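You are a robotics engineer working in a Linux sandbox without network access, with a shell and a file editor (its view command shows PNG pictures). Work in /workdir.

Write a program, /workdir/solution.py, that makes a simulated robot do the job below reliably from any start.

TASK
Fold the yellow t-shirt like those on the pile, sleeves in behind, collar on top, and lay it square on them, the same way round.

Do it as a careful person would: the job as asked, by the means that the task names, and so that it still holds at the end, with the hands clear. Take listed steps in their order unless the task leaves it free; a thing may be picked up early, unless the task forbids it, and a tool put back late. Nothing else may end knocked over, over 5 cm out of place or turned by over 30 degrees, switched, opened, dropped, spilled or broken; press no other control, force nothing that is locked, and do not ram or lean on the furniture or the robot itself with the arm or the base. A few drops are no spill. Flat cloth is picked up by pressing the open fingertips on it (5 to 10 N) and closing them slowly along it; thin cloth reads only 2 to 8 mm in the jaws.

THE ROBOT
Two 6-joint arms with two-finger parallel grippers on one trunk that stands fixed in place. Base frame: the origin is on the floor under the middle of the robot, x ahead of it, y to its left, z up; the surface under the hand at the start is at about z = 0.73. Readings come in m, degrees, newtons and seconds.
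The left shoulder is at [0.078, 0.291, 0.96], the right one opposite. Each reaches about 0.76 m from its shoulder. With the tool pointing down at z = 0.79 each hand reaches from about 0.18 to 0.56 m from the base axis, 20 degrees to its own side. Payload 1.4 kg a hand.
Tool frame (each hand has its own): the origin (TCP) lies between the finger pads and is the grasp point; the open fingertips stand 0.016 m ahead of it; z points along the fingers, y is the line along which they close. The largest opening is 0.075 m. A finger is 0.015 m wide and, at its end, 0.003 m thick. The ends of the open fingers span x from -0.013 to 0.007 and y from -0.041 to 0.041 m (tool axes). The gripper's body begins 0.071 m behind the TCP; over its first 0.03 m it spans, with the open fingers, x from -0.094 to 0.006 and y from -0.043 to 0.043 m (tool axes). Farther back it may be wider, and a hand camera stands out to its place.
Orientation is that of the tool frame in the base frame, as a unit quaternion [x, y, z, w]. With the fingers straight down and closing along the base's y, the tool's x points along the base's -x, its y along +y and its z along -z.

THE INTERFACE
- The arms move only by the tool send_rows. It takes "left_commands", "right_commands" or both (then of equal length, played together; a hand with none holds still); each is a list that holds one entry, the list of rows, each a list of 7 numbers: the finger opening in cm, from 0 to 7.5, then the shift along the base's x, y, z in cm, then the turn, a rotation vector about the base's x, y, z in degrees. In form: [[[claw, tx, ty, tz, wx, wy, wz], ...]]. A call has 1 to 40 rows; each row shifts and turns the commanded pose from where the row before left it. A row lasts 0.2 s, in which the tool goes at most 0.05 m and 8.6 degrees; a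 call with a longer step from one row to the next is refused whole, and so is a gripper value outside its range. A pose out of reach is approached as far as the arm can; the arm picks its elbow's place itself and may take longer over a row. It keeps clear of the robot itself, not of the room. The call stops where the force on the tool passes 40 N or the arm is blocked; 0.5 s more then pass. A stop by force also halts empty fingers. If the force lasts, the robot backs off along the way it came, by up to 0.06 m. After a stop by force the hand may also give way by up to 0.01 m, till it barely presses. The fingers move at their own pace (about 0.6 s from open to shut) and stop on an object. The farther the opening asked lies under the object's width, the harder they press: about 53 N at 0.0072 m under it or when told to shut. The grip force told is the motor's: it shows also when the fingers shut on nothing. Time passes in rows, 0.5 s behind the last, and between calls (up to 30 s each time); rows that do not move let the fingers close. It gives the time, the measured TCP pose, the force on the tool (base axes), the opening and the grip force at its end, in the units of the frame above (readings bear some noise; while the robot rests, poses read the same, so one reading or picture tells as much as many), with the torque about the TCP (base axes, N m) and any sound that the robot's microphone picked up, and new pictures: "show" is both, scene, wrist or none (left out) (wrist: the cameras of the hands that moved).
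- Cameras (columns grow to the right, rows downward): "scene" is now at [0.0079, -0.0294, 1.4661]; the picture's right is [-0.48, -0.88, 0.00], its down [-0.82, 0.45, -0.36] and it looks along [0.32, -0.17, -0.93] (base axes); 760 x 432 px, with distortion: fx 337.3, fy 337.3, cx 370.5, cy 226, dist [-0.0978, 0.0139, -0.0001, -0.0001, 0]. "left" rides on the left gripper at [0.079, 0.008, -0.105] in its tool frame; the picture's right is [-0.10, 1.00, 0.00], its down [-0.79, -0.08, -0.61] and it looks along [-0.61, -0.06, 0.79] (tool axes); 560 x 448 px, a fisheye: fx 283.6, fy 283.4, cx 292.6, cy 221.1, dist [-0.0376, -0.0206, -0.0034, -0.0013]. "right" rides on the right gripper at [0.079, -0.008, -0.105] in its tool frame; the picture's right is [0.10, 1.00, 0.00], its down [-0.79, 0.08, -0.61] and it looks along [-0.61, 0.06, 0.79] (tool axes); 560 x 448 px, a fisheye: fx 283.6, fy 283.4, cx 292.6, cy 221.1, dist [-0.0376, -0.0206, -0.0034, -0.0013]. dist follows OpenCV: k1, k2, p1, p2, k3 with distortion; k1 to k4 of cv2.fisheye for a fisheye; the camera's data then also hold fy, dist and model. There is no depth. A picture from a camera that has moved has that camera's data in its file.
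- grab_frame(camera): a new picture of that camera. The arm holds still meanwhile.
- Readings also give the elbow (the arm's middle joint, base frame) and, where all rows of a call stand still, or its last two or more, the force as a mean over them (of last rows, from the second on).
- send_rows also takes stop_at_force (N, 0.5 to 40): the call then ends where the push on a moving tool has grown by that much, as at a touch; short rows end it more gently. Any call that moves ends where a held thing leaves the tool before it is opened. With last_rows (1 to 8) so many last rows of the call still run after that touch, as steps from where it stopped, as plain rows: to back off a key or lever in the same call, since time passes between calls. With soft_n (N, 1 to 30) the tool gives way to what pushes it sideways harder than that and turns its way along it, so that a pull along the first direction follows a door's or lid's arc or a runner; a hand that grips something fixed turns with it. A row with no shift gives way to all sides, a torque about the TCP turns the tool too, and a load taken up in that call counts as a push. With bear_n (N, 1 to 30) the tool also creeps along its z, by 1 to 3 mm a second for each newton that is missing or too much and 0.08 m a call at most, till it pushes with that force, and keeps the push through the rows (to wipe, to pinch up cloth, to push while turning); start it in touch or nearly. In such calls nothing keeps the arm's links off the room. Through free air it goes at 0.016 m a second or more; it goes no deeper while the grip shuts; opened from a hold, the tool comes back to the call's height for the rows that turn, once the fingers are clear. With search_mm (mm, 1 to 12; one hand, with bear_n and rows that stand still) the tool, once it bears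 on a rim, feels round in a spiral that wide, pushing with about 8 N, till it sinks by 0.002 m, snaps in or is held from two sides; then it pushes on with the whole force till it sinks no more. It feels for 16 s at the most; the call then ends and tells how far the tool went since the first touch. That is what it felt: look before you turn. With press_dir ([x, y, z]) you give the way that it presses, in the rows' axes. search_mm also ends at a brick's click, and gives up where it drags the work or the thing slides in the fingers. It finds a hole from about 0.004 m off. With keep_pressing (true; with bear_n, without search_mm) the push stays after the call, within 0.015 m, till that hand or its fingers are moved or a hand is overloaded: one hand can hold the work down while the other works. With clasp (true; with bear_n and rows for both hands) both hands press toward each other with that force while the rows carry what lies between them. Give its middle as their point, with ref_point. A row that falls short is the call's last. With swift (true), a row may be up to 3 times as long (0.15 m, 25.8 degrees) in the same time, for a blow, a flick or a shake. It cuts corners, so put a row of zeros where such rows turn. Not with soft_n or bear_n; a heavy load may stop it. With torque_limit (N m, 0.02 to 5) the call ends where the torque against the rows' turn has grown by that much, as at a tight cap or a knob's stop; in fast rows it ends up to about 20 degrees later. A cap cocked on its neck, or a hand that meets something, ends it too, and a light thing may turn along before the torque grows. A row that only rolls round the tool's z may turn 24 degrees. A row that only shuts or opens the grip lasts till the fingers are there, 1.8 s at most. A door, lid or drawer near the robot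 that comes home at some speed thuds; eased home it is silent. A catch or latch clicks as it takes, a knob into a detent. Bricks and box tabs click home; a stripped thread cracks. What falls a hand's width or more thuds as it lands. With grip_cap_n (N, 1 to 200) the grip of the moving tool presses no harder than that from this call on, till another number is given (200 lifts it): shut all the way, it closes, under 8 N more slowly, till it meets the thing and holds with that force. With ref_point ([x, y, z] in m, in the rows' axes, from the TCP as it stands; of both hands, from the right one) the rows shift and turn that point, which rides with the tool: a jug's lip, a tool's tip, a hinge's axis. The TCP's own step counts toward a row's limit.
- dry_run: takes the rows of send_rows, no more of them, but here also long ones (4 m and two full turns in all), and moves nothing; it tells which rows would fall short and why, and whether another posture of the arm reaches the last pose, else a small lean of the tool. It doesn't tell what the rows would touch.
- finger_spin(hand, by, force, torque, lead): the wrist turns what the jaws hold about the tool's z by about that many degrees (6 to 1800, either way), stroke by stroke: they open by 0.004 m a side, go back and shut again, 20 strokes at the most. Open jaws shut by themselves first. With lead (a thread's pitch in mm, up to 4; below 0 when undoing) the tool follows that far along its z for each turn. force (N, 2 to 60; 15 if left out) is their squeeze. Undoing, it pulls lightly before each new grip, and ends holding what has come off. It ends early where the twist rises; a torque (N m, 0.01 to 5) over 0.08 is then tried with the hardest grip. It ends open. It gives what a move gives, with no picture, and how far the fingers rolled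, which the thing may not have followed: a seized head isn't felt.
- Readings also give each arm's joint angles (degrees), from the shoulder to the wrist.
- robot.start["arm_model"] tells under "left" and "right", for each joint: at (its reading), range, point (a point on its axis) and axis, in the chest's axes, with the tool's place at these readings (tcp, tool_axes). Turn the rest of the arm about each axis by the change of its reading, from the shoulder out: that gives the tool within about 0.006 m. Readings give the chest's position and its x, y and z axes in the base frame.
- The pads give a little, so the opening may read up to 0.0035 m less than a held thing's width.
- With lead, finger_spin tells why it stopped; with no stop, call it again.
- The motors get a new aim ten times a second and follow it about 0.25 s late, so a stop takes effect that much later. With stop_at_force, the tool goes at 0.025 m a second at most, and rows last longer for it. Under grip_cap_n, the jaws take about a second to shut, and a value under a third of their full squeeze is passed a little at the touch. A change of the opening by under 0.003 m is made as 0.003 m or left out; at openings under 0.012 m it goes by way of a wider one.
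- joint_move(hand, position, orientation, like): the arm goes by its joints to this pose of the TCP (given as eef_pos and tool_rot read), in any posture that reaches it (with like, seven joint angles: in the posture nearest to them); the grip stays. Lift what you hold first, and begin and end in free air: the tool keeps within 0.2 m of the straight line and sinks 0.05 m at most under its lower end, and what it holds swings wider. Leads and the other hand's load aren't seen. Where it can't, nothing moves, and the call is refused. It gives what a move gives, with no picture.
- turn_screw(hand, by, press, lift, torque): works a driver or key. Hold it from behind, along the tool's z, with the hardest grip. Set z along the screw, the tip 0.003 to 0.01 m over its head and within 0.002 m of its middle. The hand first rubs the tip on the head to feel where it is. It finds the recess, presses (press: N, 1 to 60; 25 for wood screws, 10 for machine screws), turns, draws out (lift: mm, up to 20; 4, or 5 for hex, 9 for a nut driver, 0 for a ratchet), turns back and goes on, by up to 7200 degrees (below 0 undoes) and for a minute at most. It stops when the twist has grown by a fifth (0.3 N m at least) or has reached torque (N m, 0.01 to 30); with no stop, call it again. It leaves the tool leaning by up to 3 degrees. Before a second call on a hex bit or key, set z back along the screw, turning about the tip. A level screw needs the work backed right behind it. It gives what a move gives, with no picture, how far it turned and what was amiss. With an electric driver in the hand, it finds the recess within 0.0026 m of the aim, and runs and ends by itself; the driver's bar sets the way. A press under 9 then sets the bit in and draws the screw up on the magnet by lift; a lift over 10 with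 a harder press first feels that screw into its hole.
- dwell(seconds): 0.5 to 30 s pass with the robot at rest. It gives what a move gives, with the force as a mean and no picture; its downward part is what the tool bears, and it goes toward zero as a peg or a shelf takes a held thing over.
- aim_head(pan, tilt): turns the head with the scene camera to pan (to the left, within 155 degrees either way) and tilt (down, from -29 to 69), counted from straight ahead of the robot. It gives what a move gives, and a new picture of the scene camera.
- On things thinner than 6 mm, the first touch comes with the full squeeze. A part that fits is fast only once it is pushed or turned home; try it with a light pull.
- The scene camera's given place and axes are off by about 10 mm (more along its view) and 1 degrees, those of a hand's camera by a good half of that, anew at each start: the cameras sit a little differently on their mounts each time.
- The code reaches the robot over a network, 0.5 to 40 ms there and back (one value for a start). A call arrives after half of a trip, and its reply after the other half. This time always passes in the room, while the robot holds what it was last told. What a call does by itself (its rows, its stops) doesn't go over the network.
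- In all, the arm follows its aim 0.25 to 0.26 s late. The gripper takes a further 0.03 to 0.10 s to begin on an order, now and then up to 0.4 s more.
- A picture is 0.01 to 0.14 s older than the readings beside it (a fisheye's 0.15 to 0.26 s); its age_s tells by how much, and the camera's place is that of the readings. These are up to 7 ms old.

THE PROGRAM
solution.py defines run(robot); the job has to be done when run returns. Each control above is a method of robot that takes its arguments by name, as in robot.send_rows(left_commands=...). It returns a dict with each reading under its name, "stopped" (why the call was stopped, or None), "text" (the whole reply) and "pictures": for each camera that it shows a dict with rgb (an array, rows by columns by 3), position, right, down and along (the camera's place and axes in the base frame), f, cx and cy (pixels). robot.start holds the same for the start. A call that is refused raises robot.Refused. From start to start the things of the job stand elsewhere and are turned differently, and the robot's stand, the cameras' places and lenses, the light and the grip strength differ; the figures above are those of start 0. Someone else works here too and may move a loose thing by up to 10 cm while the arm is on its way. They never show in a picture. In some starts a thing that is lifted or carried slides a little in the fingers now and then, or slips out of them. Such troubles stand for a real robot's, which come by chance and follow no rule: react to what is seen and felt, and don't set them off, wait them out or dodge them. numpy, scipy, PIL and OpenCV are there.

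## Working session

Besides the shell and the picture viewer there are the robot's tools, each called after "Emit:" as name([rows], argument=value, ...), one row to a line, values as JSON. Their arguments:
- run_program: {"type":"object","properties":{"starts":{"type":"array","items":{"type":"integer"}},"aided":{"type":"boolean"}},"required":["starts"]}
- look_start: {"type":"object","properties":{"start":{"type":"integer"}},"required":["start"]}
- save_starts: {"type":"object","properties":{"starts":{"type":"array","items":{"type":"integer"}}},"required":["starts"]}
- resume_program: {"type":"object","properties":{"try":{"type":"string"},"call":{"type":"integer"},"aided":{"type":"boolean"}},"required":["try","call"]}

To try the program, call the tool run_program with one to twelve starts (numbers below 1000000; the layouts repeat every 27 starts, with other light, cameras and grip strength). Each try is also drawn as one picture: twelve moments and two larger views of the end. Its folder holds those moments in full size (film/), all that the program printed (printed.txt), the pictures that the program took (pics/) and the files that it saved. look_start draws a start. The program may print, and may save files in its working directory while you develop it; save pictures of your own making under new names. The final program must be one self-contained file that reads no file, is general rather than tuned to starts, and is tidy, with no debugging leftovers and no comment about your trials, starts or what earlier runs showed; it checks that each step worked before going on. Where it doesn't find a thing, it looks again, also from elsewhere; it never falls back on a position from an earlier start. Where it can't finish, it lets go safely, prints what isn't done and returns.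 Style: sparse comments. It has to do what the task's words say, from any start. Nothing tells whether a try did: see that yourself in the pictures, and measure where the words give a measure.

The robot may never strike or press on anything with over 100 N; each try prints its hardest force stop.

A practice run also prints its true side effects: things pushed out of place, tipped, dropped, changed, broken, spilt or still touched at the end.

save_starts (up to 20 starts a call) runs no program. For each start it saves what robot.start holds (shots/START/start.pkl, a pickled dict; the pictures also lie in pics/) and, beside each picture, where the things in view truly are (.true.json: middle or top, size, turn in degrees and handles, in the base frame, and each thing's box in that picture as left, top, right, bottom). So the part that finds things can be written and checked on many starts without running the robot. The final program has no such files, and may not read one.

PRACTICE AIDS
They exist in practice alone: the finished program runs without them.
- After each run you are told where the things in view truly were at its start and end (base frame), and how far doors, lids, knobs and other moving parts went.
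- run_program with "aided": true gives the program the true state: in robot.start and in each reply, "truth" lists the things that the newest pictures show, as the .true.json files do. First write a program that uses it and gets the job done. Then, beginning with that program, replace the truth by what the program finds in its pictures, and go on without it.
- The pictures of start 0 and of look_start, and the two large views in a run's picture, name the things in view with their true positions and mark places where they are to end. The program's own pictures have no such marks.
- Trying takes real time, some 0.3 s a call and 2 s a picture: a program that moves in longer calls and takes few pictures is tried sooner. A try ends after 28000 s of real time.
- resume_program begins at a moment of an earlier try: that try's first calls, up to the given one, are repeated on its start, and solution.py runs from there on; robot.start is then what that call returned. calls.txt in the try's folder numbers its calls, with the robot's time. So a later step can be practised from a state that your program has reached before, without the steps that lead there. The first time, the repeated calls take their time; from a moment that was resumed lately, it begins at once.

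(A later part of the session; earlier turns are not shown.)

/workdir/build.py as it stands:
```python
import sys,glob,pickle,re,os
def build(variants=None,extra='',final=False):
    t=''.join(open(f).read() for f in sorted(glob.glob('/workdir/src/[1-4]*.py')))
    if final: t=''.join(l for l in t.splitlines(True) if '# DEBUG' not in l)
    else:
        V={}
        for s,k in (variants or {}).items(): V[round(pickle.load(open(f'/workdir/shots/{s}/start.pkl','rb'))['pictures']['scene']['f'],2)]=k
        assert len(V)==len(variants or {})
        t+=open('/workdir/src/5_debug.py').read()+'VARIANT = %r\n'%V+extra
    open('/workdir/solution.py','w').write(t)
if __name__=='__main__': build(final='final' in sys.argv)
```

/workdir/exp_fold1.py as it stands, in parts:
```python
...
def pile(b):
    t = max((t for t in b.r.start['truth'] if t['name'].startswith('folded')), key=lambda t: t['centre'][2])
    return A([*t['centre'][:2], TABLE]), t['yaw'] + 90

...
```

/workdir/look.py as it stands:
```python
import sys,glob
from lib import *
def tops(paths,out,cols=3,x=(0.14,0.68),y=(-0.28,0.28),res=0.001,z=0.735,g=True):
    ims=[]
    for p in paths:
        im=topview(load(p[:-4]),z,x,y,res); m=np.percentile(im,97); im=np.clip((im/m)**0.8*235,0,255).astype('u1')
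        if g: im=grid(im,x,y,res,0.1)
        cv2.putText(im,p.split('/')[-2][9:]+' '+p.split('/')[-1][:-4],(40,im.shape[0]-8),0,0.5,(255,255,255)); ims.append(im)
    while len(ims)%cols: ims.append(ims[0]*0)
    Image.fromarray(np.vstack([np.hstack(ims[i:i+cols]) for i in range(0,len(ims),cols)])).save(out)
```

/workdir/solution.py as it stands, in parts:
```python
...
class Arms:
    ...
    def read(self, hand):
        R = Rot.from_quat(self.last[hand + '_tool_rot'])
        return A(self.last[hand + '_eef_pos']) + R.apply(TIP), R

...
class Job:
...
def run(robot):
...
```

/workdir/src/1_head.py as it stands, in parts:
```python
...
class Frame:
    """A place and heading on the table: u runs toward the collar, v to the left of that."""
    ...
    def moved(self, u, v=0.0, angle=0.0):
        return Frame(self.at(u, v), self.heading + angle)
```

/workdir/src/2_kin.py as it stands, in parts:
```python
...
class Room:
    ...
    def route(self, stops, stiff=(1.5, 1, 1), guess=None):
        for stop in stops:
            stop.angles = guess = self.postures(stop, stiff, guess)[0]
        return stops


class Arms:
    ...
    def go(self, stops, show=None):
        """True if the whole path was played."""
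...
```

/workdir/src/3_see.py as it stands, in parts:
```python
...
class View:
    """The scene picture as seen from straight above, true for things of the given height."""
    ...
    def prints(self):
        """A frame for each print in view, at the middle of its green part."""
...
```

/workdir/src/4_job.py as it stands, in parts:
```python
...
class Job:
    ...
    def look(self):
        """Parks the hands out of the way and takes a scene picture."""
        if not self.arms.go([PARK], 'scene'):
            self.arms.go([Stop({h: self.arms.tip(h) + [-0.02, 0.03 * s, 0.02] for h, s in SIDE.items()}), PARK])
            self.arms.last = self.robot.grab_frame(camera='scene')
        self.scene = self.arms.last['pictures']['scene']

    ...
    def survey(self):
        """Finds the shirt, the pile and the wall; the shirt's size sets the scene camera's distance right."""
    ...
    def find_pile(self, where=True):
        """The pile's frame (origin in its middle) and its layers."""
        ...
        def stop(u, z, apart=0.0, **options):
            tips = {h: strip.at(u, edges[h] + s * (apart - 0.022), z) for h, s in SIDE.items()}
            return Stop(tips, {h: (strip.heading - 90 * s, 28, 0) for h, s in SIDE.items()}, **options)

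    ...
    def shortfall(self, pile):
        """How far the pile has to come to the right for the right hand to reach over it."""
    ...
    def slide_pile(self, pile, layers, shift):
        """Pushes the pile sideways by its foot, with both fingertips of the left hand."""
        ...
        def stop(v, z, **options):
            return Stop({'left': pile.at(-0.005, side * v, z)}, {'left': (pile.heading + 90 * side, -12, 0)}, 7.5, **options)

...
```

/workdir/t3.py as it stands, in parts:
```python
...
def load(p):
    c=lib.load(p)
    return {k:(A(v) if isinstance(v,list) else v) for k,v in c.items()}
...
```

```bash
cd /workdir; cat src/4_job.py src/5_debug.py; cat fake.py
```

```text
# ---------------------------------------------------------------- the job

PARK = Stop({h: A([0.36, 0.33 * s, 1.08]) for h, s in SIDE.items()}, dict.fromkeys(SIDE, (0, 50, 0)))
UPRIGHT, LOOSE, CARRYING = (1.5, 1, 30), (1.5, 1, 1), (2, 0.7, 0.5)
OPENING = 4.0
PINCHED, GATHERED = 0.0022, 0.0055


class Job:
    crease = {'far': 0.08, 'near': 0.083}
    fold, grip, depth = 0.185, 0.279, 0.04
    ahead, lift, behind = 0.0, 0.15, 0.15
    touch, end = 0.05, -0.033

    def __init__(self, robot):
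        self.robot, self.arms = robot, Arms(robot)
        self.eye, self.lens = np.zeros(3), {h: np.zeros(3) for h in SIDE}
        self.room = self.scene = self.mark = self.home = None
        self.wary = True

    # ---- looking

    def look(self):
        """Parks the hands out of the way and takes a scene picture."""
        if not self.arms.go([PARK], 'scene'):
            self.arms.go([Stop({h: self.arms.tip(h) + [-0.02, 0.03 * s, 0.02] for h, s in SIDE.items()}), PARK])
            self.arms.last = self.robot.grab_frame(camera='scene')
        self.scene = self.arms.last['pictures']['scene']

    def view(self, height):
        return View(dict(self.scene, position=self.scene['position'] + self.eye), height)

    def survey(self):
        """Finds the shirt, the pile and the wall; the shirt's size sets the scene camera's distance right."""
        self.robot.aim_head(pan=0, tilt=69)
        self.look()
        view = self.view(0.003)
        fits = [(*view.flat_shirt(mark), mark) for mark in view.prints()]
        if len(fits) < 2 or max(f[1] for f in fits) < 0.6:
            raise Again('the flat shirt and the pile are not both seen')
        shirt, _, scale, self.mark = max(fits, key=lambda f: f[1])
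        self.eye += (self.scene['position'] - shirt.at(PRINT)) * (1 / scale - 1)
        view = self.view(0.003)
        shirt = view.flat_shirt(self.find(view))[0]
        self.home = self.find_pile(~morph(drawn(shirt), cv2.MORPH_DILATE, 25))[0]
        self.room = Room(self.arms.drift, view.wall(shirt), self.home)

    def find(self, view):
        """The print of the shirt being folded."""
        marks = view.prints()
        if self.room and len(marks) > 1:
            marks.remove(min(marks, key=lambda m: np.linalg.norm(m.origin - self.room.pile.origin)))
        mark = min(marks, key=lambda m: np.linalg.norm(m.origin - self.mark.origin), default=None)
        if mark is None or np.linalg.norm(mark.origin - self.mark.origin) > 0.3:
            raise Again("the shirt's print is not seen")
        self.mark = mark
        return mark

    def find_pile(self, where=True):
        """The pile's frame (origin in its middle) and its layers."""
        view = self.view(PILE_HEIGHT - 0.002)
        mark = max(view.prints(), key=lambda m: np.linalg.norm(m.origin - self.mark.origin), default=self.mark)
        if np.linalg.norm(mark.origin - self.mark.origin) < 0.12:
            raise Again('the pile is not seen')
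        mask = view.garment(mark) & where & (np.linalg.norm(mark.local(GRID), axis=2) < 0.16)
        frame = view.straightened(mark, mask, -0.035, 0.075)
        far = np.percentile(frame.local(GRID[mask])[:, 0], 99.7)
        return frame.moved(far - 0.085), view.print_layers(0.002) + [Layer(0, mask, view.height, 0.012)]

    def picture(self, hand):
        cam = self.arms.last['pictures'].get(hand) or self.robot.grab_frame(camera=hand)['pictures'][hand]
        return cam, *self.arms.read(hand), self.arms.gap(hand)

    def correct(self, hands, layers, most=0.04):
        """Sets the hands' drift from their cameras, which also shows whether the cloth is still where it was seen."""
        for hand in hands:
            cam, tip, R, gap = self.picture(hand)
            cam = dict(cam, position=cam['position'] + R.apply(self.lens[hand]))
            drift, share = locate(cam, tip, R, gap, layers, self.arms.drift[hand])
            note('locate', hand, drift - self.arms.drift[hand], share)  # DEBUG
            if share > 0.55 and np.linalg.norm(drift - self.arms.drift[hand]) < most:
                self.arms.drift[hand] = drift + (tip - self.arms.aim[hand][0]) * [0.6, 0.6, 0]
            elif self.wary:
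                raise Again('the cloth is not where it was seen')

    def flat_layers(self, view, shirt, folded):
        def open_side(P):
            return shirt.local(P)[:, 1] * folded < 0.02

        return [Layer(0, drawn(shirt), 0.004, 0.002, open_side)] + view.print_layers(0.003)

    def calibrate(self):
        """Holds the fingers over plain cloth, to see where they are for their cameras and on the map."""
        view = self.view(0.003)
        shirt = view.flat_shirt(self.find(view))[0]
        todo = list(SIDE)
        for u, v, z in ((0.08, 0.095, 0.06), (0.12, 0.09, 0.035)):
            stop = Stop({h: shirt.at(u, v * s, z) for h, s in SIDE.items()}, dict.fromkeys(SIDE, (shirt.heading, 0, 0)), 5.0)
            self.arms.go(self.room.route([stop]), 'wrist')
            for hand in list(todo):
                shift = lens_shift(*self.picture(hand))
                if shift is not None:
                    self.lens[hand] = shift
                    todo.remove(hand)
            if not todo:
                break
        note('lens', self.lens)  # DEBUG
        self.correct(SIDE, self.flat_layers(view, shirt, 0), 0.06)

    # ---- gripping

    def pinch(self, tips, angles):
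        """Presses the open fingers on the cloth and closes them slowly along it."""
        todo = list(tips)
        for attempt in range(3):
            touch = {h: tips[h] + UP * 0.004 + unit(angles[h][0]) * 0.003 * attempt for h in todo}
            deep = {h: touch[h] - give(h, tips[h], angles[h]) * (8 + 3 * attempt) for h in todo}
            path = [Stop(touch, angles, rows=2), Stop(deep, rows=2)]
            path += [Stop({h: deep[h] - UP * 0.0015 * (i % 2 == 0) for h in todo}, claw=claw)
                     for i, claw in enumerate(np.linspace(OPENING, 1.3, 7)[1:])]
            self.arms.go(path + [Stop({h: deep[h] - UP * 0.003 for h in todo}, claw=0)])
            todo = [h for h in todo if not PINCHED < self.arms.gap(h) < 0.02]
            if not todo:
                return
            self.arms.go([Stop({h: deep[h] for h in todo}, claw=OPENING, rows=3), Stop({h: touch[h] + UP * 0.015 for h in todo}, rows=2)])
        raise Again('the fingers do not take the cloth')

    def holding(self, least=0.0015):
        return all(self.arms.gap(h) > least for h in SIDE)

    def let_go(self, way=0.0):
        """Opens the fingers and draws them up and apart."""
        tips, angles = {h: self.arms.tip(h) + way for h in SIDE}, self.arms.angles()
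        back = {h: A([min(0, self.room.wall - 0.13 - tips[h][0]), 0, 0]) for h in SIDE}
        opening = Stop({h: tips[h] + UP * 0.002 for h in SIDE}, claw={h: max(3.0, self.arms.claw[h]) for h in SIDE}, rows=3)
        self.arms.go([opening] + self.room.route([
            Stop({h: tips[h] + UP * 0.035 + back[h] * 0.4 for h in SIDE}, angles, rows=2),
            Stop({h: tips[h] + [0, 0.1 * s, 0.08] + back[h] for h, s in SIDE.items()}, angles)], guess=angles))

    # ---- the sides

    def span(self, shirt, side, far):
        """Where along a crease the hands can grip it, between the stand and the sill."""
        x, slope = shirt.at(0, side * 0.08)[0], shirt.e[0]
        return {'near': np.clip((0.236 + self.arms.drift[other(far)][0] - x) / slope, 0.024, 0.06),
                'far': np.clip((self.room.wall - 0.088 - x) / slope, 0.328, 0.352)}

    def crease_stop(self, shirt, side, far, span, v=0.0, z=0.0, **options):
        roles = {far: 'far', other(far): 'near'}
        tips = {h: shirt.at(span[r], side * (self.crease[r] + v), z) for h, r in roles.items()}
        return Stop(tips, {h: (shirt.heading, 32 if r == 'far' else -8, 0) for h, r in roles.items()}, **options)

    def crease_postures(self, shirt, side, far):
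        """The far hand's angles for its pinch, both hands' for the near one's, and their cost."""
        stop = self.crease_stop(shirt, side, far, self.span(shirt, side, far))
        first, _, cost = self.room.postures(Stop({far: stop.tips[far]}, stop.angles), UPRIGHT)
        stop.tips[far] = stop.tips[far] + UP * 0.014
        both, _, more = self.room.postures(stop, {far: (1.5, 1, 0.6), other(far): UPRIGHT})
        return first, both, cost + more

    def best_hand(self, shirt, side):
        return min((self.crease_postures(shirt, side, far)[2], far) for far in SIDE)

    def first_side(self, shirt):
        """The side to begin with, and where that fold should leave the shirt for the other side's."""
        options, middle = [], shirt.at(0.19)
        for side in (1, -1):
            y = side * max(side * middle[1] + 0.015, 0)
            if side > 0:
                y = max(middle[1] + 0.015, min(y, self.room.pile.origin[1] - 0.29))
            shift = abs(y - middle[1])
            slack = np.degrees((shift - 0.015) / 0.17)
            x = np.clip(min(0.42, self.room.wall - 0.24) - middle[0], -0.25 * shift, 0.25 * shift)
            x = min(x, 0) if x < 0 and middle[0] > self.room.wall - 0.24 else max(x, 0)
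            goal = Frame((middle[0] + x, y), shirt.heading - np.clip(shirt.heading, -slack, slack)).moved(-0.19)
            options.append((self.best_hand(shirt, side)[0] + self.best_hand(goal, -side)[0] + 1500 * shift, side, goal))
        note('sides', [(int(o[0]), o[1]) for o in options])  # DEBUG
        return min(options, key=lambda o: o[0])[1:]

    def take_crease(self, shirt, side, far, layers):
        near, arms, room = other(far), self.arms, self.room
        span = self.span(shirt, side, far)
        tips = self.crease_stop(shirt, side, far, span).tips
        first, both, _ = self.crease_postures(shirt, side, far)
        aside = {far: tips[far] + [-0.04, 0.02 * SIDE[far], 0.06], near: tips[near] + [0.01, 0.13 * SIDE[near], 0.075]}
        arms.go(room.route([Stop(aside, {**both, **first}, OPENING)], (1.5, 1, 3)), 'wrist')
        self.correct([far], layers)
        arms.go([Stop({far: tips[far] + UP * 0.02}, first, rows=3)], 'wrist')
        self.correct([far], layers)
        self.pinch({far: tips[far]}, first)
        arms.go([Stop({far: tips[far] + UP * 0.014, near: tips[near] + [0.005, 0.08 * SIDE[near], 0.055]}, both, rows=3),
                 Stop({near: tips[near] + UP * 0.025}, step=0.03)], 'wrist')
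        self.correct([near], layers[:1])
        self.pinch({near: tips[near]}, {near: both[near]})
        return span

    def fold_side(self, folded):
        """Lifts the shirt along a crease till the side hangs free, and lays it down again over that side."""
        view = self.view(0.003)
        shirt = view.flat_shirt(self.find(view), folded)[0]
        side, goal = (-folded, shirt.moved(0, -folded * 0.008)) if folded else self.first_side(shirt)
        far = self.best_hand(shirt, side)[1]
        note('side', side, far, shirt.origin, shirt.heading, goal.origin, goal.heading)  # DEBUG
        span = self.take_crease(shirt, side, far, self.flat_layers(view, shirt, folded))
        span = {'near': span['near'] - 0.002, 'far': span['far'] + 0.002}
        top = 0.148 if folded else 0.158
        start, peak = self.crease_stop(shirt, side, far, span), self.crease_stop(goal, side, far, span, -top, top)
        rise = [Stop({h: p + (peak.tips[h] - p) * [f ** 1.3, f ** 1.3, f] for h, p in start.tips.items()}, peak.angles, step=0.025,
                     rows=3 if f < 0.3 else 1) for f in (0.2, 0.45, 0.7, 1)]
        fall = [self.crease_stop(goal, side, far, span, v, z, step=0.017) for v, z in (
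            (0.012 - top, top - 0.004), (0.035 - top, top - 0.022), (-0.075, 0.085), (-0.035, 0.045), (-0.008, 0.02), (0, 0.012))]
        self.room.route(rise + fall, guess=self.arms.angles())
        if not (self.arms.go(rise) and self.holding()):
            self.arms.go(rise[::-1])
            raise Again('the shirt slipped from the fingers')
        self.arms.go(fall)
        self.let_go(goal.n * side * 0.008)
        self.look()
        return side

    # ---- the lower half

    def fold_half(self):
        """Lifts the middle of the strip and lays the chest over the lower half."""
        view = self.view(0.008)
        mark = self.find(view)
        mask = view.garment(mark)
        strip = view.straightened(mark, mask, -0.22, 0.07).moved(self.fold - PRINT)
        note('strip', strip.origin, strip.heading, view.sides(strip, mask, [-0.17, -0.09, 0, 0.09, 0.16]))  # DEBUG
        edges = dict(zip(SIDE, np.median(view.sides(strip, mask, [-0.015, 0, 0.015]), 0)))

        def stop(u, z, apart=0.0, **options):
            tips = {h: strip.at(u, edges[h] + s * (apart - 0.022), z) for h, s in SIDE.items()}
            return Stop(tips, {h: (strip.heading - 90 * s, 28, 0) for h, s in SIDE.items()}, **options)

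        angles = self.room.postures(stop(0, 0), UPRIGHT)[0]
        self.arms.go(self.room.route([stop(0, 0.1, 0.07, claw=OPENING)], guess=angles) + [Stop(stop(0, 0.035).tips, angles)], 'wrist')
        self.correct(SIDE, view.print_layers(0.003) + [Layer(0, mask, view.height, 0.004)])
        self.pinch(stop(0, 0).tips, angles)
        x = [p[0] for p in stop(0, 0).tips.values()]
        ahead, lift = min(self.ahead, self.room.wall - 0.11 - max(x)), self.lift
        behind = min(self.behind, min(x) - max(d[0] for d in self.arms.drift.values()) - 0.225)
        rise = [stop(0, 0.03, rows=3), stop(0.3 * ahead, 0.65 * lift, step=0.02), stop(0.7 * ahead, 0.93 * lift, step=0.02), stop(ahead + 0.005, lift, step=0.02)]
        fall = [stop(ahead - 0.02, lift - 0.01, step=0.015), stop(0.03 - behind, 0.05, step=0.02), stop(-behind, 0.02, step=0.015)]
        self.room.route(rise + fall, guess=angles)
        if not (self.arms.go(rise) and self.holding()):
            self.arms.go(rise[::-1])
            raise Again('the shirt slipped from the fingers')
        self.arms.go(fall)
        self.let_go(-strip.e * 0.008)
        self.look()

    # ---- the pile

    def carry_stop(self, frame, u, z, half, lean=35, **options):
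        tips = {h: frame.at(u, s * half, z) for h, s in SIDE.items()}
        return Stop(tips, {h: (frame.heading, 12, -s * lean) for h, s in SIDE.items()}, **options)

    def shortfall(self, pile):
        """How far the pile has to come to the right for the right hand to reach over it."""
        room = Room(self.arms.drift, self.room.wall, pile)
        for shift in np.arange(0, 0.26, 0.01):
            room.pile = pile.moved(0, -shift)
            stops = [self.carry_stop(room.pile, u, PILE_HEIGHT + z, 0.048) for u, z in ((self.touch, 0.1), (self.end, 0.016))]
            fits = [room.postures(Stop({'right': s.tips['right']}, s.angles), CARRYING) for s in stops]
            if all(over < 0.002 and cost < 900 for _, over, cost in fits):
                break
        return shift

    def slide_pile(self, pile, layers, shift):
        """Pushes the pile sideways by its foot, with both fingertips of the left hand."""
        side, arms = -np.sign(shift), self.arms

        def stop(v, z, **options):
            return Stop({'left': pile.at(-0.005, side * v, z)}, {'left': (pile.heading + 90 * side, -12, 0)}, 7.5, **options)

        arms.go(self.room.route([stop(0.13, 0.14), stop(0.125, 0.06)], (6, 1, 6)), 'wrist')
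        self.correct(['left'], layers)
        sag = np.clip(arms.read('left')[0][2] - arms.aim['left'][0][2], -0.012, 0.008)
        end = 0.09 - abs(shift)
        path = [stop(0.118, 0.01 - sag, step=0.02), stop(0.095, 0.01 - sag, step=0.012), stop(end, 0.01 - sag, step=0.012),
                stop(end + 0.035, 0.02, step=0.02), stop(end + 0.045, 0.14)]
        for point in path:
            self.room.pile = pile.moved(0, side * min(0, side * pile.local(point.tips['left'])[1] - 0.09) if point is path[2] else 0) if point in path[:3] else pile.moved(0, shift)
            self.room.route([point], (6, 1, 6))
        arms.go(path[:3])
        arms.go(path[3:])
        self.look()

    def bring_pile(self):
        for _ in range(3):
            self.room.pile, layers = self.find_pile()
            shift = self.shortfall(self.room.pile)
            note('pile', self.room.pile.origin, self.room.pile.heading, shift)  # DEBUG
            if not shift:
                return
            self.slide_pile(self.room.pile, layers, -shift - 0.012)

    def gather(self, edges, heading, layers):
        """One finger comes down inside each side edge; the other sweeps in along the mat, under all layers."""
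        wide = self.depth + 0.016

        def stop(hands, gap, press=0.0, z=0.0, out=0.0, **options):
            lean = np.interp(gap, [0.015, wide], [30, 12])
            angles = {h: (heading, 10, -lean * SIDE[h]) for h in hands}
            inward, up = self.depth - out - gap / 2 * np.cos(np.radians(lean)), 0.003 + z + gap / 2 * np.sin(np.radians(lean))
            tips = {h: edges[h] - unit(heading + 90) * SIDE[h] * inward + UP * up for h in hands}
            return Stop({h: p - give(h, p, angles[h]) * press for h, p in tips.items()}, angles, 100 * gap if gap > 0.01 else 0, **options)

        self.arms.go([stop(SIDE, wide, z=0.12, out=0.05), stop(SIDE, wide, z=0.045, out=0.01)], 'wrist')
        self.correct(SIDE, layers)
        todo = list(SIDE)
        for attempt in range(3):
            path = [stop(todo, wide, z=0.03), stop(todo, wide, rows=3), stop(todo, wide, 3 + attempt, rows=2)]
            self.arms.go(path + [stop(todo, gap, 3 + attempt) for gap in np.linspace(wide, 0.016, 11)[1:]] + [stop(todo, 0.01, 3)], 'wrist')
            todo = [h for h in todo if self.arms.gap(h) < GATHERED]
            if not todo or attempt == 2:
                return
            self.arms.go([stop(todo, wide, z=0.01, rows=4), stop(todo, wide, z=0.045)])
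            edges = {h: p - unit(heading) * 0.012 * (h in todo) for h, p in edges.items()}

    def stack(self):
        """Takes the packet by both sides and lays it on the pile, far end first."""
        arms, room = self.arms, self.room
        room.pile, layers = self.find_pile()
        pile, on_mat = room.pile, dict(arms.drift)
        arms.go(room.route([self.carry_stop(pile, 0, PILE_HEIGHT + z, half, claw=1.5) for z, half in ((0.16, 0.07), (0.06, 0.052))], CARRYING), 'wrist')
        self.correct(SIDE, layers)
        on_pile = dict(arms.drift)
        arms.go(room.route([self.carry_stop(pile, -0.03, PILE_HEIGHT + 0.15, 0.07)], CARRYING))
        arms.drift.update(on_mat)

        view, low = self.view(0.02), self.view(0.012)
        mark = self.find(view)
        mask = low.garment(mark)
        packet = low.straightened(mark, mask, -0.045, 0.06).moved(self.grip - PRINT)
        note('packet', packet.origin, packet.heading, low.sides(packet, mask, [-0.055, -0.03, 0, 0.03, 0.06, 0.08]), packet.local(GRID[mask]).min(0), packet.local(GRID[mask]).max(0))  # DEBUG
        left, right = np.median(low.sides(packet, mask, [-0.01, 0, 0.01]), 0)
        self.gather({'left': packet.at(0, left), 'right': packet.at(0, right)}, packet.heading, view.print_layers(0.003) + [Layer(0, mask, low.height, 0.006)])
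        packet, half = packet.moved(0, (left + right) / 2), (left - right) / 2 - self.depth + 0.004
        top = min(0.03, room.wall - 0.17 - packet.origin[0])
        rise = room.route([self.carry_stop(packet, min(top, 0) * 0.3, 0.04, half, 32, rows=3), self.carry_stop(packet, top * 0.7, 0.1, half, step=0.025),
                           self.carry_stop(packet, top, 0.19, half, step=0.025)], CARRYING)
        arms.go(rise, 'both')

        start, over, turned = packet.at(top), pile.at(self.touch), pile.heading - packet.heading
        path = []
        for f in (0.33, 0.66, 1):
            stop = self.carry_stop(Frame(start + (over - start) * f, packet.heading + turned * f), 0, 0.19, half, step=0.025)
            stop.tips = {h: p + (1 - f) * (on_pile[h] - arms.drift[h]) for h, p in stop.tips.items()}
            path.append(stop)
        arms.drift.update(on_pile)
        arms.go(room.route(path, CARRYING, arms.angles()))
        lay = [(self.touch, 0.1), (self.touch - 0.035, 0.075), (self.end + 0.01, 0.04), (self.end, 0.016)]
        arms.go(room.route([self.carry_stop(pile, u, PILE_HEIGHT + z, half, step=0.015) for u, z in lay], CARRYING, arms.angles()), 'wrist')
        tips, angles = {h: arms.tip(h) for h in SIDE}, arms.angles()

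        def apart(v, z, **options):
            return Stop({h: tips[h] + pile.n * s * v + UP * z for h, s in SIDE.items()}, angles, **options)

        arms.go([apart(0.012, 0, claw=3.0, rows=3)] + room.route([apart(0.045, 0.005, rows=3), apart(0.06, 0.06), apart(0.06, 0.13)], guess=angles))
        room.pile_height = 2 * PILE_HEIGHT
        self.look()

    def return_pile(self):
        shift = self.room.pile.local(self.home.origin)[1]
        if shift > 0.025:
            view = self.view(PILE_HEIGHT + 0.02)
            self.wary = False
            self.slide_pile(self.room.pile, view.print_layers(0.004), shift)

    # ---- the whole

    def attempt(self, step, *args):
        """Where a step finds things otherwise than seen, it lets go, looks again and begins anew."""
        for left in (2, 1, 0):
            self.wary = left == 2
            try:
                return step(*args)
            except Again as why:
                note('AGAIN', why)  # DEBUG
                if not left:
                    raise
                self.retreat()

    def retreat(self):
        if self.room and min(self.arms.tip(h)[2] for h in SIDE) < TABLE + 0.1:
            self.let_go()
        self.look()

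    def work(self):
        self.attempt(self.survey)
        self.attempt(self.calibrate)
        self.attempt(self.fold_side, self.attempt(self.fold_side, 0))
        self.attempt(self.fold_half)
        self.attempt(self.bring_pile)
        self.attempt(self.stack)
        self.return_pile()


def run(robot):
    job = Job(robot)
    try:
        job.work()
    except (Unfinished, robot.Refused) as why:
        print('Not done: the shirt is not folded on the pile;', why)
        job.retreat()


import time as _time, json as _json, sys as _sys
_T0 = _time.time()
np.set_printoptions(precision=3, suppress=True, linewidth=200)
def _fmt(v):
    if isinstance(v, np.ndarray): return str(v.round(3).tolist()).replace(', ', ',')
    if isinstance(v, dict): return ' '.join(k[0] + _fmt(x) for k, x in v.items())
    return '%.3f' % v if isinstance(v, float) else str(v)
def log(*a): print(*[_fmt(v) for v in a], file=open('log.txt', 'a'))
def note(tag, *a):
    if tag == 'locate' and hasattr(locate, 'info'):
        x, n = locate.info; return log('   locate', a[0][0], 'change', (a[1][:2] * 1000).round().astype(int), 'd', (x[:3] * 1000).round().astype(int), 'rot', np.degrees(x[3:]).round().astype(int), 'k %.2f n %d' % (a[2], n))
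    log('  #' + tag, *a)
_go, _route, _N = Arms.go, Room.route, [0]
_JOB = []
def _truth(L):
    T = L.get('truth') or []
    t = [t for t in T if t['name'] == 'yellow t-shirt']; p = [t for t in T if t['name'].startswith('folded')]
    if t and p:
        p.sort(key=lambda q: -q['centre'][2]); F = Frame(p[0]['centre'], p[0]['yaw'] + 90); t = t[0]
        if np.linalg.norm(F.local(A(t['centre']))) > 0.1: F = Frame((0, 0), 0)
        log('  #truth corners', F.local(A(t['corners'])), 'own', F.local(A(t['own_corners'])), 'neck', F.local(A(t['neck'])), 'top', t['top_z'], 'pile', [(q['centre'][:2], q['yaw'] + 90) for q in p])
def _logged(s, stops, show=None):
    f = _sys._getframe(1); tag = f.f_code.co_name
    if tag == 'look': tag = 'look_' + f.f_back.f_code.co_name
    ok = _go(s, stops, show); L = s.last
    msg = '%-16s r%.0f t%.1f' % (tag[:16], _time.time() - _T0, L['time'])
    for h in SIDE:
        if any(h in k.tips for k in stops):
            p, R = s.read(h); want = [k.tips[h] for k in stops if h in k.tips][-1] - s.drift[h]
            msg += ' | %s %.3f %.3f %.3f (%d %d %d) e%s Fz %.0f g %.1f/%.0f' % (h[0], *p, *angles_of(R), _fmt(((p - want) * 1000).round().astype(int)), L[h + '_wrist_force'][2], L[h + '_finger_gap'] * 1000, L[h + '_finger_force'])
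    log(msg)
    for line in L['text'].split('\n'):
        if line and line.split(':')[0].split('_')[0] not in ('time', 'left', 'right', 'chest position', 'chest axes', 'head pan, tilt', 'stops so far') and 'joints allow' not in line and 'pictures' not in line and 'hardest' not in line: log('    !', line[:200])
    if show and not getattr(s.robot, 'fake', 0):
        from PIL import Image
        _N[0] += 1
        for name, c in L.get('pictures', {}).items():
            f = 'p%02d_%s_%s' % (_N[0], tag, name); d = {k: (v.tolist() if hasattr(v, 'tolist') else v) for k, v in c.items() if k != 'rgb'}
            if name in SIDE: d.update(tip=s.read(name)[0].tolist(), quat=L[name + '_tool_rot'], gap=s.gap(name), drift=s.drift[name].tolist(), lens=_JOB[0].lens[name].tolist())
            else: d.update(eye=_JOB[0].eye.tolist(), truth=L.get('truth'))
            Image.fromarray(c['rgb']).save(f + '.png'); _json.dump(d, open(f + '.json', 'w'))
        if show != 'wrist': _truth(L)
    return ok
def _routed(s, stops, *a, **k):
    _route(s, stops, *a, **k)
    for q in stops:
        o = s.strain(q.tips, A([[q.angles[h] for h in q.tips]]))[0]
        if o.max() > 0.004: log('      posture', _sys._getframe(1).f_code.co_name, q.tips, {h: A(v).round() for h, v in q.angles.items()}, 'bad %.3f' % o.max(), (['reach', 'close', 'q4', 'q6', 'table', 'wall', 'side', 'stand', 'sill', 'pile'] * len(q.tips) + ['arms'])[o.argmax()])
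    return stops
Arms.go, Room.route = _logged, _routed
_init = Job.__init__
def _made(s, robot):
    _init(s, robot); _JOB[:] = [s]
    k = VARIANT.get(round(robot.start['pictures']['scene']['f'], 2) if 'scene' in robot.start['pictures'] else 0, {}); s.__dict__.update(k); log('variant', str(k))
Job.__init__ = _made
import pickle, json, sys, glob, os, time, numpy as np
from scipy.spatial.transform import Rotation as Rot
import solution as S, lib
class Fake:
    class Refused(Exception): pass
    def __init__(s,n):
        s.start=pickle.load(open(f'/workdir/shots/{n}/start.pkl','rb')); s.start['truth']=[t for f in glob.glob(f'/workdir/shots/{n}/pics/*.true.json') for t in json.load(open(f))['things']]; s.st=dict(s.start); s.st['text']=''; s.st['pictures']={'scene':__import__('lib').load('/workdir/runs/010_start8/p09_op3_park_scene')}
    def aim_head(s,**k): return s.st
    def grab_frame(s,**k): return s.st
    def send_rows(s,**k):
        st=dict(s.st)
        for h in ('left','right'):
            if h+'_commands' in k:
                p=np.array(st[h+'_eef_pos']);R=Rot.from_quat(st[h+'_tool_rot']); rows=k[h+'_commands'][0]
                assert len(rows)<=40
                for r in rows:
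                    assert np.linalg.norm(r[1:4])<=5 and np.linalg.norm(r[4:])<=8.6 and 0<=r[0]<=7.5,r
                    p=p+np.array(r[1:4])/100;R=Rot.from_rotvec(r[4:],degrees=True)*R
                st[h+'_eef_pos']=p.round(5).tolist();st[h+'_tool_rot']=R.as_quat().tolist(); st[h+'_finger_gap']=max(0.003,r[0]/100)
        st['time']+=0.5+0.2*len(rows); s.st=st; return st
if __name__=='__main__':
    os.chdir('/tmp')
    for n in sys.argv[1:]:
        if os.path.exists('log.txt'): os.remove('log.txt')
        t=time.time(); S.run(Fake(int(n))); L=open('log.txt').read().split('\n')
        print(n,'cpu %.1f'%(time.time()-t),*[l[:170] for l in L if l.startswith('plan') or 'posture' in l or l.startswith('tow')][:4],sep=' | ')
```

```bash
cd /workdir; ls runs | tr '\n' ' '; ls runs/022_start10 runs/023_start14 2>/dev/null| tr '\n' ' '; cat lib.py; cat sh2.py; cat rep.py
```

```text
002_start1 004_start8 005_start8 006_start10 006_start19 006_start26 008_start10 008_start118 008_start145 008_start172 008_start199 008_start37 008_start64 008_start91 009_start0 009_start10 009_start13 009_start14 009_start19 009_start20 009_start25 009_start26 009_start3 009_start37 009_start64 009_start8 010_start10 010_start14 010_start15 010_start16 010_start18 010_start19 010_start2 010_start20 010_start26 010_start3 010_start7 010_start8 011_start1 011_start2 011_start3 011_start4 012_start14 013_start14 014_start2 015_start10 015_start14 015_start16 015_start18 015_start19 015_start20 015_start21 015_start3 015_start5 015_start7 015_start8 015_start9 016_start10 016_start14 016_start16 016_start18 016_start19 016_start20 016_start21 016_start3 016_start5 016_start7 016_start8 016_start9 017_start10 017_start14 017_start16 017_start18 017_start19 017_start20 017_start21 017_start3 017_start5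 017_start7 017_start8 017_start9 018_start10 018_start14 018_start16 018_start18 018_start19 018_start20 018_start21 018_start3 018_start5 018_start7 018_start8 018_start9 019_start1 019_start2 019_start3 019_start4 019_start5 020_start14 021_start14 022_start10 022_start14 022_start16 022_start18 022_start19 022_start20 022_start21 022_start3 022_start5 022_start7 022_start8 022_start9 023_start14 024_start14 runs/022_start10: calls.txt film film.png log.txt p01_start_scene.json p01_start_scene.png p02_op1f_over_left.json p02_op1f_over_left.png p02_op1f_over_right.json p02_op1f_over_right.png p03_op1n_over_left.json p03_op1n_over_left.png p03_op1n_over_right.json p03_op1n_over_right.png p04_op1_park_scene.json p04_op1_park_scene.png p05_op2f_over_left.json p05_op2f_over_left.png p05_op2f_over_right.json p05_op2f_over_right.png p06_op2n_over_left.json p06_op2n_over_left.png p06_op2n_over_right.json p06_op2n_over_right.png p07_op2_park_scene.json p07_op2_park_scene.png p08_op3a_over_left.json p08_op3a_over_left.png p08_op3a_over_right.json p08_op3a_over_right.png p09_op3a_park_scene.json p09_op3a_park_scene.png p10_op3_over_left.json p10_op3_over_left.png p10_op3_over_right.json p10_op3_over_right.png p11_op3_park_scene.json p11_op3_park_scene.png p12_op4_over_left.json p12_op4_over_left.png p12_op4_over_right.json p12_op4_over_right.png p13_op4_press_left.json p13_op4_press_left.png p13_op4_press_right.json p13_op4_press_right.png p14_op4_up_left.json p14_op4_up_left.png p14_op4_up_right.json p14_op4_up_right.png p15_op4_there_left.json p15_op4_there_left.png p15_op4_there_right.json p15_op4_there_right.png p16_op4_down_left.json p16_op4_down_left.png p16_op4_down_right.json p16_op4_down_right.png p17_away_scene.json p17_away_scene.png pics printed.txt solution.py  runs/023_start14: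 calls.txt film film.png log.txt p01_op4_over_left.json p01_op4_over_left.png p01_op4_over_right.json p01_op4_over_right.png p02_op4_up_left.json p02_op4_up_left.png p02_op4_up_right.json p02_op4_up_right.png p02_op4_up_scene.json p02_op4_up_scene.png p03_op4_there_left.json p03_op4_there_left.png p03_op4_there_right.json p03_op4_there_right.png p03_op4_there_scene.json p03_op4_there_scene.png p04_op4_touch_left.json p04_op4_touch_left.png p04_op4_touch_right.json p04_op4_touch_right.png p05_op4_down_left.json p05_op4_down_left.png p05_op4_down_right.json p05_op4_down_right.png p06_op4_free_left.json p06_op4_free_left.png p06_op4_free_right.json p06_op4_free_right.png p07_away_scene.json p07_away_scene.png pics printed.txt solution.py import numpy as np, cv2, json, pickle
from PIL import Image
def project(cam, P):
    P=np.asarray(P,float); d=P-np.asarray(cam['position'])
    x=d@np.asarray(cam['right']); y=d@np.asarray(cam['down']); z=d@np.asarray(cam['along'])
    k=cam['dist']
    if cam['model']=='fisheye':
        r=np.hypot(x,y)+1e-12; th=np.arctan2(r,z); t2=th*th
        td=th*(1+t2*(k[0]+t2*(k[1]+t2*(k[2]+t2*k[3])))); u=td*x/r; v=td*y/r; ok=th<1.2
    else:
        zz=np.maximum(z,1e-6); a=x/zz; b=y/zz; r2=a*a+b*b; s=1+r2*(k[0]+r2*(k[1]+r2*k[4]))
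        u=a*s+2*k[2]*a*b+k[3]*(r2+2*a*a); v=b*s+k[2]*(r2+2*b*b)+2*k[3]*a*b; ok=(z>0)&(r2<3.5)
    return np.where(ok,cam['f']*u+cam['cx'],-9), np.where(ok,cam['fy']*v+cam['cy'],-9)
def topview(cam,z=0.732,x=(0.1,0.8),y=(-0.5,0.7),res=0.001):
    X,Y=np.meshgrid(np.arange(x[1],x[0],-res),np.arange(y[1],y[0],-res),indexing='ij')
    u,v=project(cam,np.stack([X,Y,np.full_like(X,z)],-1))
    return cv2.remap(np.ascontiguousarray(cam['rgb']),u.astype('f4'),v.astype('f4'),cv2.INTER_CUBIC)
def grid(im,x,y,res,step=0.05):
    im=im.copy()
    for gx in np.arange(np.ceil(x[0]/step),x[1]/step)*step:
        r=int(round((x[1]-gx)/res)); im[min(r,im.shape[0]-1),::6]=(255,0,255); cv2.putText(im,'%.2f'%gx,(0,r),0,0.4,(255,0,0))
    for gy in np.arange(np.ceil(y[0]/step),y[1]/step)*step:
        c=int(round((y[1]-gy)/res)); im[::6,min(c,im.shape[1]-1)]=(255,0,255); cv2.putText(im,'%.2f'%gy,(c,12),0,0.35,(255,0,0))
    return im
def load(p):
    c=json.load(open(p+'.json')); c['rgb']=np.array(Image.open(p+'.png').convert('RGB')); return c
def ray(cam,u,v):
    p=np.array([[[u,v]]],float); K=np.array([[cam['f'],0,cam['cx']],[0,cam['fy'],cam['cy']],[0,0,1]])
    if cam['model']=='fisheye': q=cv2.fisheye.undistortPoints(p,K,np.array(cam['dist'],float))[0,0]
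    else: q=cv2.undistortPoints(p,K,np.array(cam['dist'],float))[0,0]
    d=q[0]*np.array(cam['right'])+q[1]*np.array(cam['down'])+np.array(cam['along']); return d/np.linalg.norm(d)
def sheet(paths,out,cols=3,scale=1.0,crop=None):
    from PIL import ImageDraw
    ims=[]
    for p in paths:
        im=Image.open(p).convert('RGB')
        if crop and 'scene' in p or crop and 'film' in p: im=im.crop(crop)
        im=im.resize((int(im.width*scale),int(im.height*scale)),Image.BICUBIC); ImageDraw.Draw(im).text((3,3),p.split('/')[-1],fill='red'); ims.append(im)
    w=max(i.width for i in ims);h=max(i.height for i in ims)
    W=Image.new('RGB',(w*cols,h*((len(ims)+cols-1)//cols)))
    for i,im in enumerate(ims): W.paste(im,(i%cols*w,i//cols*h))
    W.save(out)
import sys,glob
from PIL import Image, ImageDraw
import numpy as np
run=sys.argv[1]; S=sys.argv[2].split(','); ims=[]; sc=0.75 if len(S)>4 else 0.9
for pat in sys.argv[3:]:
    for s in S:
        P=sorted(glob.glob(f'runs/{run}_start{s}/p*{pat}*.png'))
        if not P: ims.append(Image.new('RGB',(9,9))); continue
        p=P[-1]; im=Image.open(p).convert('RGB')
        im=im.crop((60,40,510,400)) if 'scene' in p else im.crop((30,0,530,400))
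        im=im.resize((int(500*sc),int(400*sc)),Image.BICUBIC)
        a=np.array(im).astype(float); im=Image.fromarray(np.clip((a/np.percentile(a,97))**0.8*235,0,255).astype('u1'))
        ImageDraw.Draw(im).text((3,3),s+' '+p.split('/')[-1],fill='red'); ims.append(im)
c=len(S); w,h=int(500*sc),int(400*sc); W=Image.new('RGB',(w*c,h*((len(ims)+c-1)//c)))
for i,im in enumerate(ims): W.paste(im,(i%c*w,i//c*h))
W.save('v/a.png')
import sys,re,glob
from look import *
run=sys.argv[1]; S=sys.argv[2].split(',')
for s in S:
    L=open(f'runs/{run}_start{s}/log.txt').read().split('\n'); out=[]; last=''
    for l in L:
        if l.startswith('    !'):
            m=re.search(r'(left|right).*?(limit at 40|other arm|robot.s body|leant on something, up to \d+|joint \d|blocked|stretch|left the tool|slid)',l); e='!%s:%s'%(last,(m[1][0]+' '+m[2][-12:]) if m else l[5:60])
            if e not in out: out.append(e)
        elif re.search(r' r\d+ t',l):
            last=l[:10].strip()
            if 'shut' in last: out.append(last[:3]+' '+','.join(re.findall(r'g ([\d.]+/\d+)',l)))
    print(s,' | '.join(out))
for tag in sys.argv[3:]:
    P=[(glob.glob(f'runs/{run}_start{s}/p*_{tag}_scene.png') or sorted(glob.glob(f'runs/{run}_start{s}/p*scene.png')))[-1] for s in S]
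    if tag=='away': tops(P,f'v/{tag}.png',4,x=(0.16,0.68),y=(0.12,0.64),res=0.0016,z=0.775,g=False)
    else: tops(P,f'v/{tag}.png',4,x=(0.17,0.69),y=(-0.28,0.24),res=0.0016,g=False)
```

```bash
cd /workdir; cat > fake.py <<'EOF'
import pickle, json, sys, glob, os, time, numpy as np
from scipy.spatial.transform import Rotation as Rot
import solution as S, lib
def cam(n,pat):
    c=lib.load(sorted(glob.glob(f'/workdir/runs/022_start{n}/p*{pat}.png'))[0][:-4])
    for k in ('position','right','down','along'): c[k]=np.array(c[k])
    return c
class Fake:
    fake=1
    class Refused(Exception): pass
    def __init__(s,n):
        s.n=n; s.start=pickle.load(open(f'/workdir/shots/{n}/start.pkl','rb')); s.st=dict(s.start); s.st['text']=''; s.st['stopped']=None; s.k=0
    def aim_head(s,**k): return s.st
    def grab_frame(s,**k): return s.st
    def send_rows(s,**k):
        st=dict(s.st)
        for h in ('left','right'):
            if h+'_commands' in k:
                p=np.array(st[h+'_eef_pos']);R=Rot.from_quat(st[h+'_tool_rot']); rows=k[h+'_commands'][0]
                assert len(rows)<=40
                for r in rows:
                    assert np.linalg.norm(r[1:4])<=5 and np.linalg.norm(r[4:])<=8.6 and 0<=r[0]<=7.5,r
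                    p=p+np.array(r[1:4])/100;R=Rot.from_rotvec(r[4:],degrees=True)*R
                st[h+'_eef_pos']=p.round(5).tolist();st[h+'_tool_rot']=R.as_quat().tolist(); st[h+'_finger_gap']=max(0.006,r[0]/100)
        if k.get('show')=='scene':
            st['pictures']={'scene':cam(s.n,['start_scene','op1_park_scene','op2_park_scene','op3_park_scene'][min(s.k,3)])}; s.k+=1
        st['time']+=0.5+0.2*len(rows); s.st=st; return st
if __name__=='__main__':
    os.chdir('/tmp'); S.Job.correct=lambda *a,**k:None; S.lens_shift=lambda *a:np.zeros(3); S.Job.picture=lambda *a:()
    for n in sys.argv[1:]:
        if os.path.exists('log.txt'): os.remove('log.txt')
        t=time.time(); S.run(Fake(int(n))); L=open('log.txt').read().split('\n')
        print(n,'cpu %.1f'%(time.time()-t),L[-2][:40],*[l[:190] for l in L if '#' in l or 'posture' in l][:24],sep='\n')
EOF
python3 build.py && python3 fake.py 14 10
```

```text
14
cpu 6.9
look_stack       r7 t93.1 | l 0.360 0.33
  #lens l[0.0,0.0,0.0] r[0.0,0.0,0.0]
  #sides [(132, 1), (135, -1)]
  #side 1 left [0.208,-0.052,0.73] 1.171 [0.219,0.0,0.73] 0.000
  #side -1 right [0.228,0.028,0.73] -2.562 [0.228,0.02,0.73] -2.562
  #strip [0.421,0.01,0.73] -2.787 [[0.077,-0.083],[0.083,-0.085],[0.09,-0.087],[0.09,-0.09],[0.092,-0.097]]
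  #pile [0.407,0.39,0.73] -26.702 0.000
  #packet [0.338,0.013,0.73] -1.059 [[0.094,-0.09],[0.091,-0.093],[0.095,-0.095],[0.098,-0.098],[0.098,-0.098],[0.091,-0.095]] [-0.115,-0.098] [0.099,0.098]
Not done: the shirt is not folded on the pile; the shirt's print is not seen
10
cpu 7.6
look_retreat     r15 t28.0 | l 0.360 0.3
  #lens l[0.0,0.0,0.0] r[0.0,0.0,0.0]
  #sides [(1299, 1), (1322, -1)]
  #side 1 right [0.198,-0.021,0.73] -1.481 [0.203,0.0,0.73] 0.000
  #AGAIN the shirt's print is not seen
  #AGAIN the shirt's print is not seen
  #AGAIN the shirt's print is not seen
```

```bash
cd /workdir; cat > t7.py <<'EOF'
import fake, solution as S, numpy as np, cv2
from PIL import Image
ims=[]
for n in (10,3,19,8):
  row=[]
  for pat in ['start_scene','op1_park_scene','op2_park_scene','op3_park_scene']:
    v=S.View(fake.cam(n,pat),0.003); im=v.rgb.copy(); im[v.green]=(0,255,0); im[v.red]=(255,0,0)
    print(n,pat,[(m.origin[:2].round(3),round(m.heading)) for m in v.prints()])
    row.append(im[::-1,::-1][::2,::2])
  ims.append(np.hstack(row))
Image.fromarray(np.vstack(ims)).save('v/a.png')
EOF
python3 t7.py
```

```text
10 start_scene [(array([0.38 , 0.421]), -4), (array([ 0.469, -0.029]), -3)]
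10 op1_park_scene [(array([0.38 , 0.422]), -3)]
10 op2_park_scene [(array([0.38 , 0.421]), -4)]
10 op3_park_scene [(array([0.38 , 0.421]), -4)]
3 start_scene [(array([0.358, 0.366]), 8), (array([ 0.465, -0.052]), 1)]
3 op1_park_scene [(array([0.358, 0.366]), 8), (array([0.486, 0.018]), -2)]
3 op2_park_scene [(array([0.358, 0.366]), 8), (array([ 0.497, -0.001]), -1)]
3 op3_park_scene [(array([ 0.317, -0.002]), 0), (array([0.358, 0.367]), 8)]
19 start_scene [(array([0.461, 0.352]), 8), (array([0.474, 0.004]), 1)]
19 op1_park_scene [(array([0.46 , 0.352]), 9), (array([0.514, 0.021]), 12)]
19 op2_park_scene [(array([0.46 , 0.352]), 9), (array([0.522, 0.003]), 1)]
19 op3_park_scene [(array([0.46 , 0.352]), 9)]
8 start_scene [(array([0.373, 0.393]), 26), (array([0.485, 0.036]), 1)]
8 op1_park_scene [(array([0.374, 0.393]), 25)]
8 op2_park_scene [(array([0.374, 0.393]), 25), (array([0.527, 0.049]), 18)]
8 op3_park_scene [(array([0.282, 0.004]), 19), (array([0.374, 0.393]), 26)]
```

View /workdir/v/a.png

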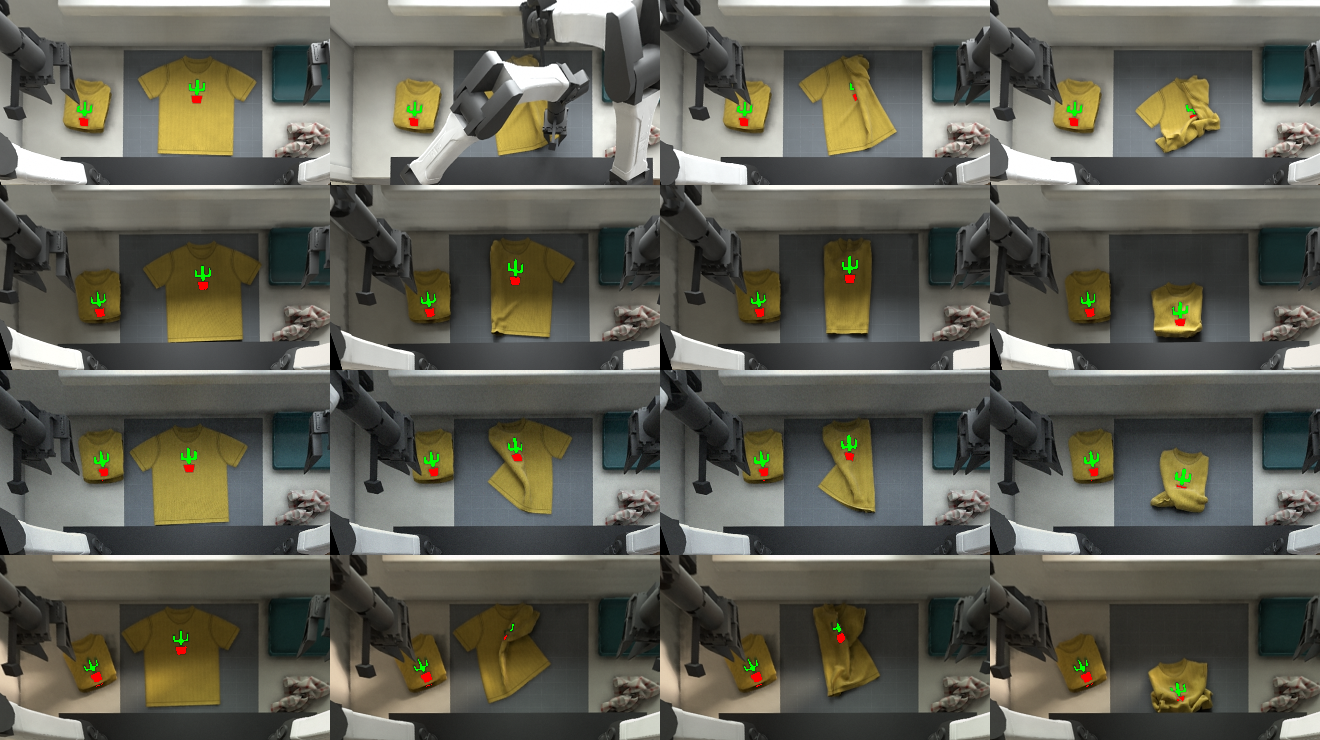

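```bash
cd /workdir; python3 - <<'EOF'
s=open('src/4_job.py').read()
old=s[s.index("        end = 0.09 - abs(shift)"):s.index("        self.look()\n\n    def bring_pile")]
new='''        end, low = 0.09 - abs(shift), 0.01 - sag
        arms.go(self.room.route([stop(0.118, low, step=0.02), stop(0.095, low, step=0.012)], (6, 1, 6)))
        self.room.pile = pile.moved(0, shift)
        arms.go(self.room.route([stop(end, low, step=0.012)], (6, 1, 6)), 'both')
        arms.go(self.room.route([stop(end + 0.035, 0.02, step=0.02), stop(end + 0.045, 0.14)], (6, 1, 6)))
'''
s=s.replace(old,new)
old=s[s.index("            x = np.clip(min(0.42"):s.index("            goal = Frame((middle[0] + x")]
new='''            x = np.clip(np.clip(middle[0], min(0.42, self.room.wall - 0.24), self.room.wall - 0.24) - middle[0], -0.25 * shift, 0.25 * shift)
'''
s=s.replace(old,new)
open('src/4_job.py','w').write(s)
EOF
python3 build.py; cat > t8.py <<'EOF'
import fake, solution as S, numpy as np, os, sys
os.chdir('/tmp'); S.Job.correct=lambda *a,**k:None
for n in (10,19,8,3,16,20):
    if os.path.exists('log.txt'): os.remove('log.txt')
    r=fake.Fake(n); j=S.Job(r); j.survey(); r.k=0
    j.room.pile,l=j.find_pile(); sh=j.shortfall(j.room.pile); print(n,j.room.pile.origin,j.room.pile.heading,sh,j.room.wall)
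    if sh:
        j.slide_pile(j.room.pile,l,-sh-0.012); print(open('log.txt').read())
EOF
python3 t8.py
```

```text
10 [0.389 0.392 0.73 ] -11.542371783702702 0.0 0.633
19 [0.464 0.339 0.73 ] 6.432102559201549 0.0 0.641
8 [0.382 0.384 0.73 ] 23.337515388645205 0.0 0.637
3 [0.369 0.348 0.73 ] 4.152324026521174 0.0 0.637
16 [0.331 0.325 0.73 ] 6.9763108016300865 0.0 0.703
20 [0.324 0.34  0.73 ] 10.186585286627324 0.0 0.647
```

```bash
cd /workdir; cat > b.py <<'EOF'
from build import build
A_=dict(); B=dict(ahead=0.13,lift=0.15,behind=0.02); C=dict(ahead=0.13,lift=0.15,behind=0.07); D=dict(ahead=0.07,lift=0.15,behind=0.08)
build(variants={3:A_,10:A_,24:A_,19:B,16:B,12:B,8:C,7:C,6:C,20:D,5:D,14:D})
EOF
python3 b.py; python3 fake.py 14 | head -3
```

```text
14
cpu 6.7
look_stack       r7 t93.3 | l 0.360 0.33
```

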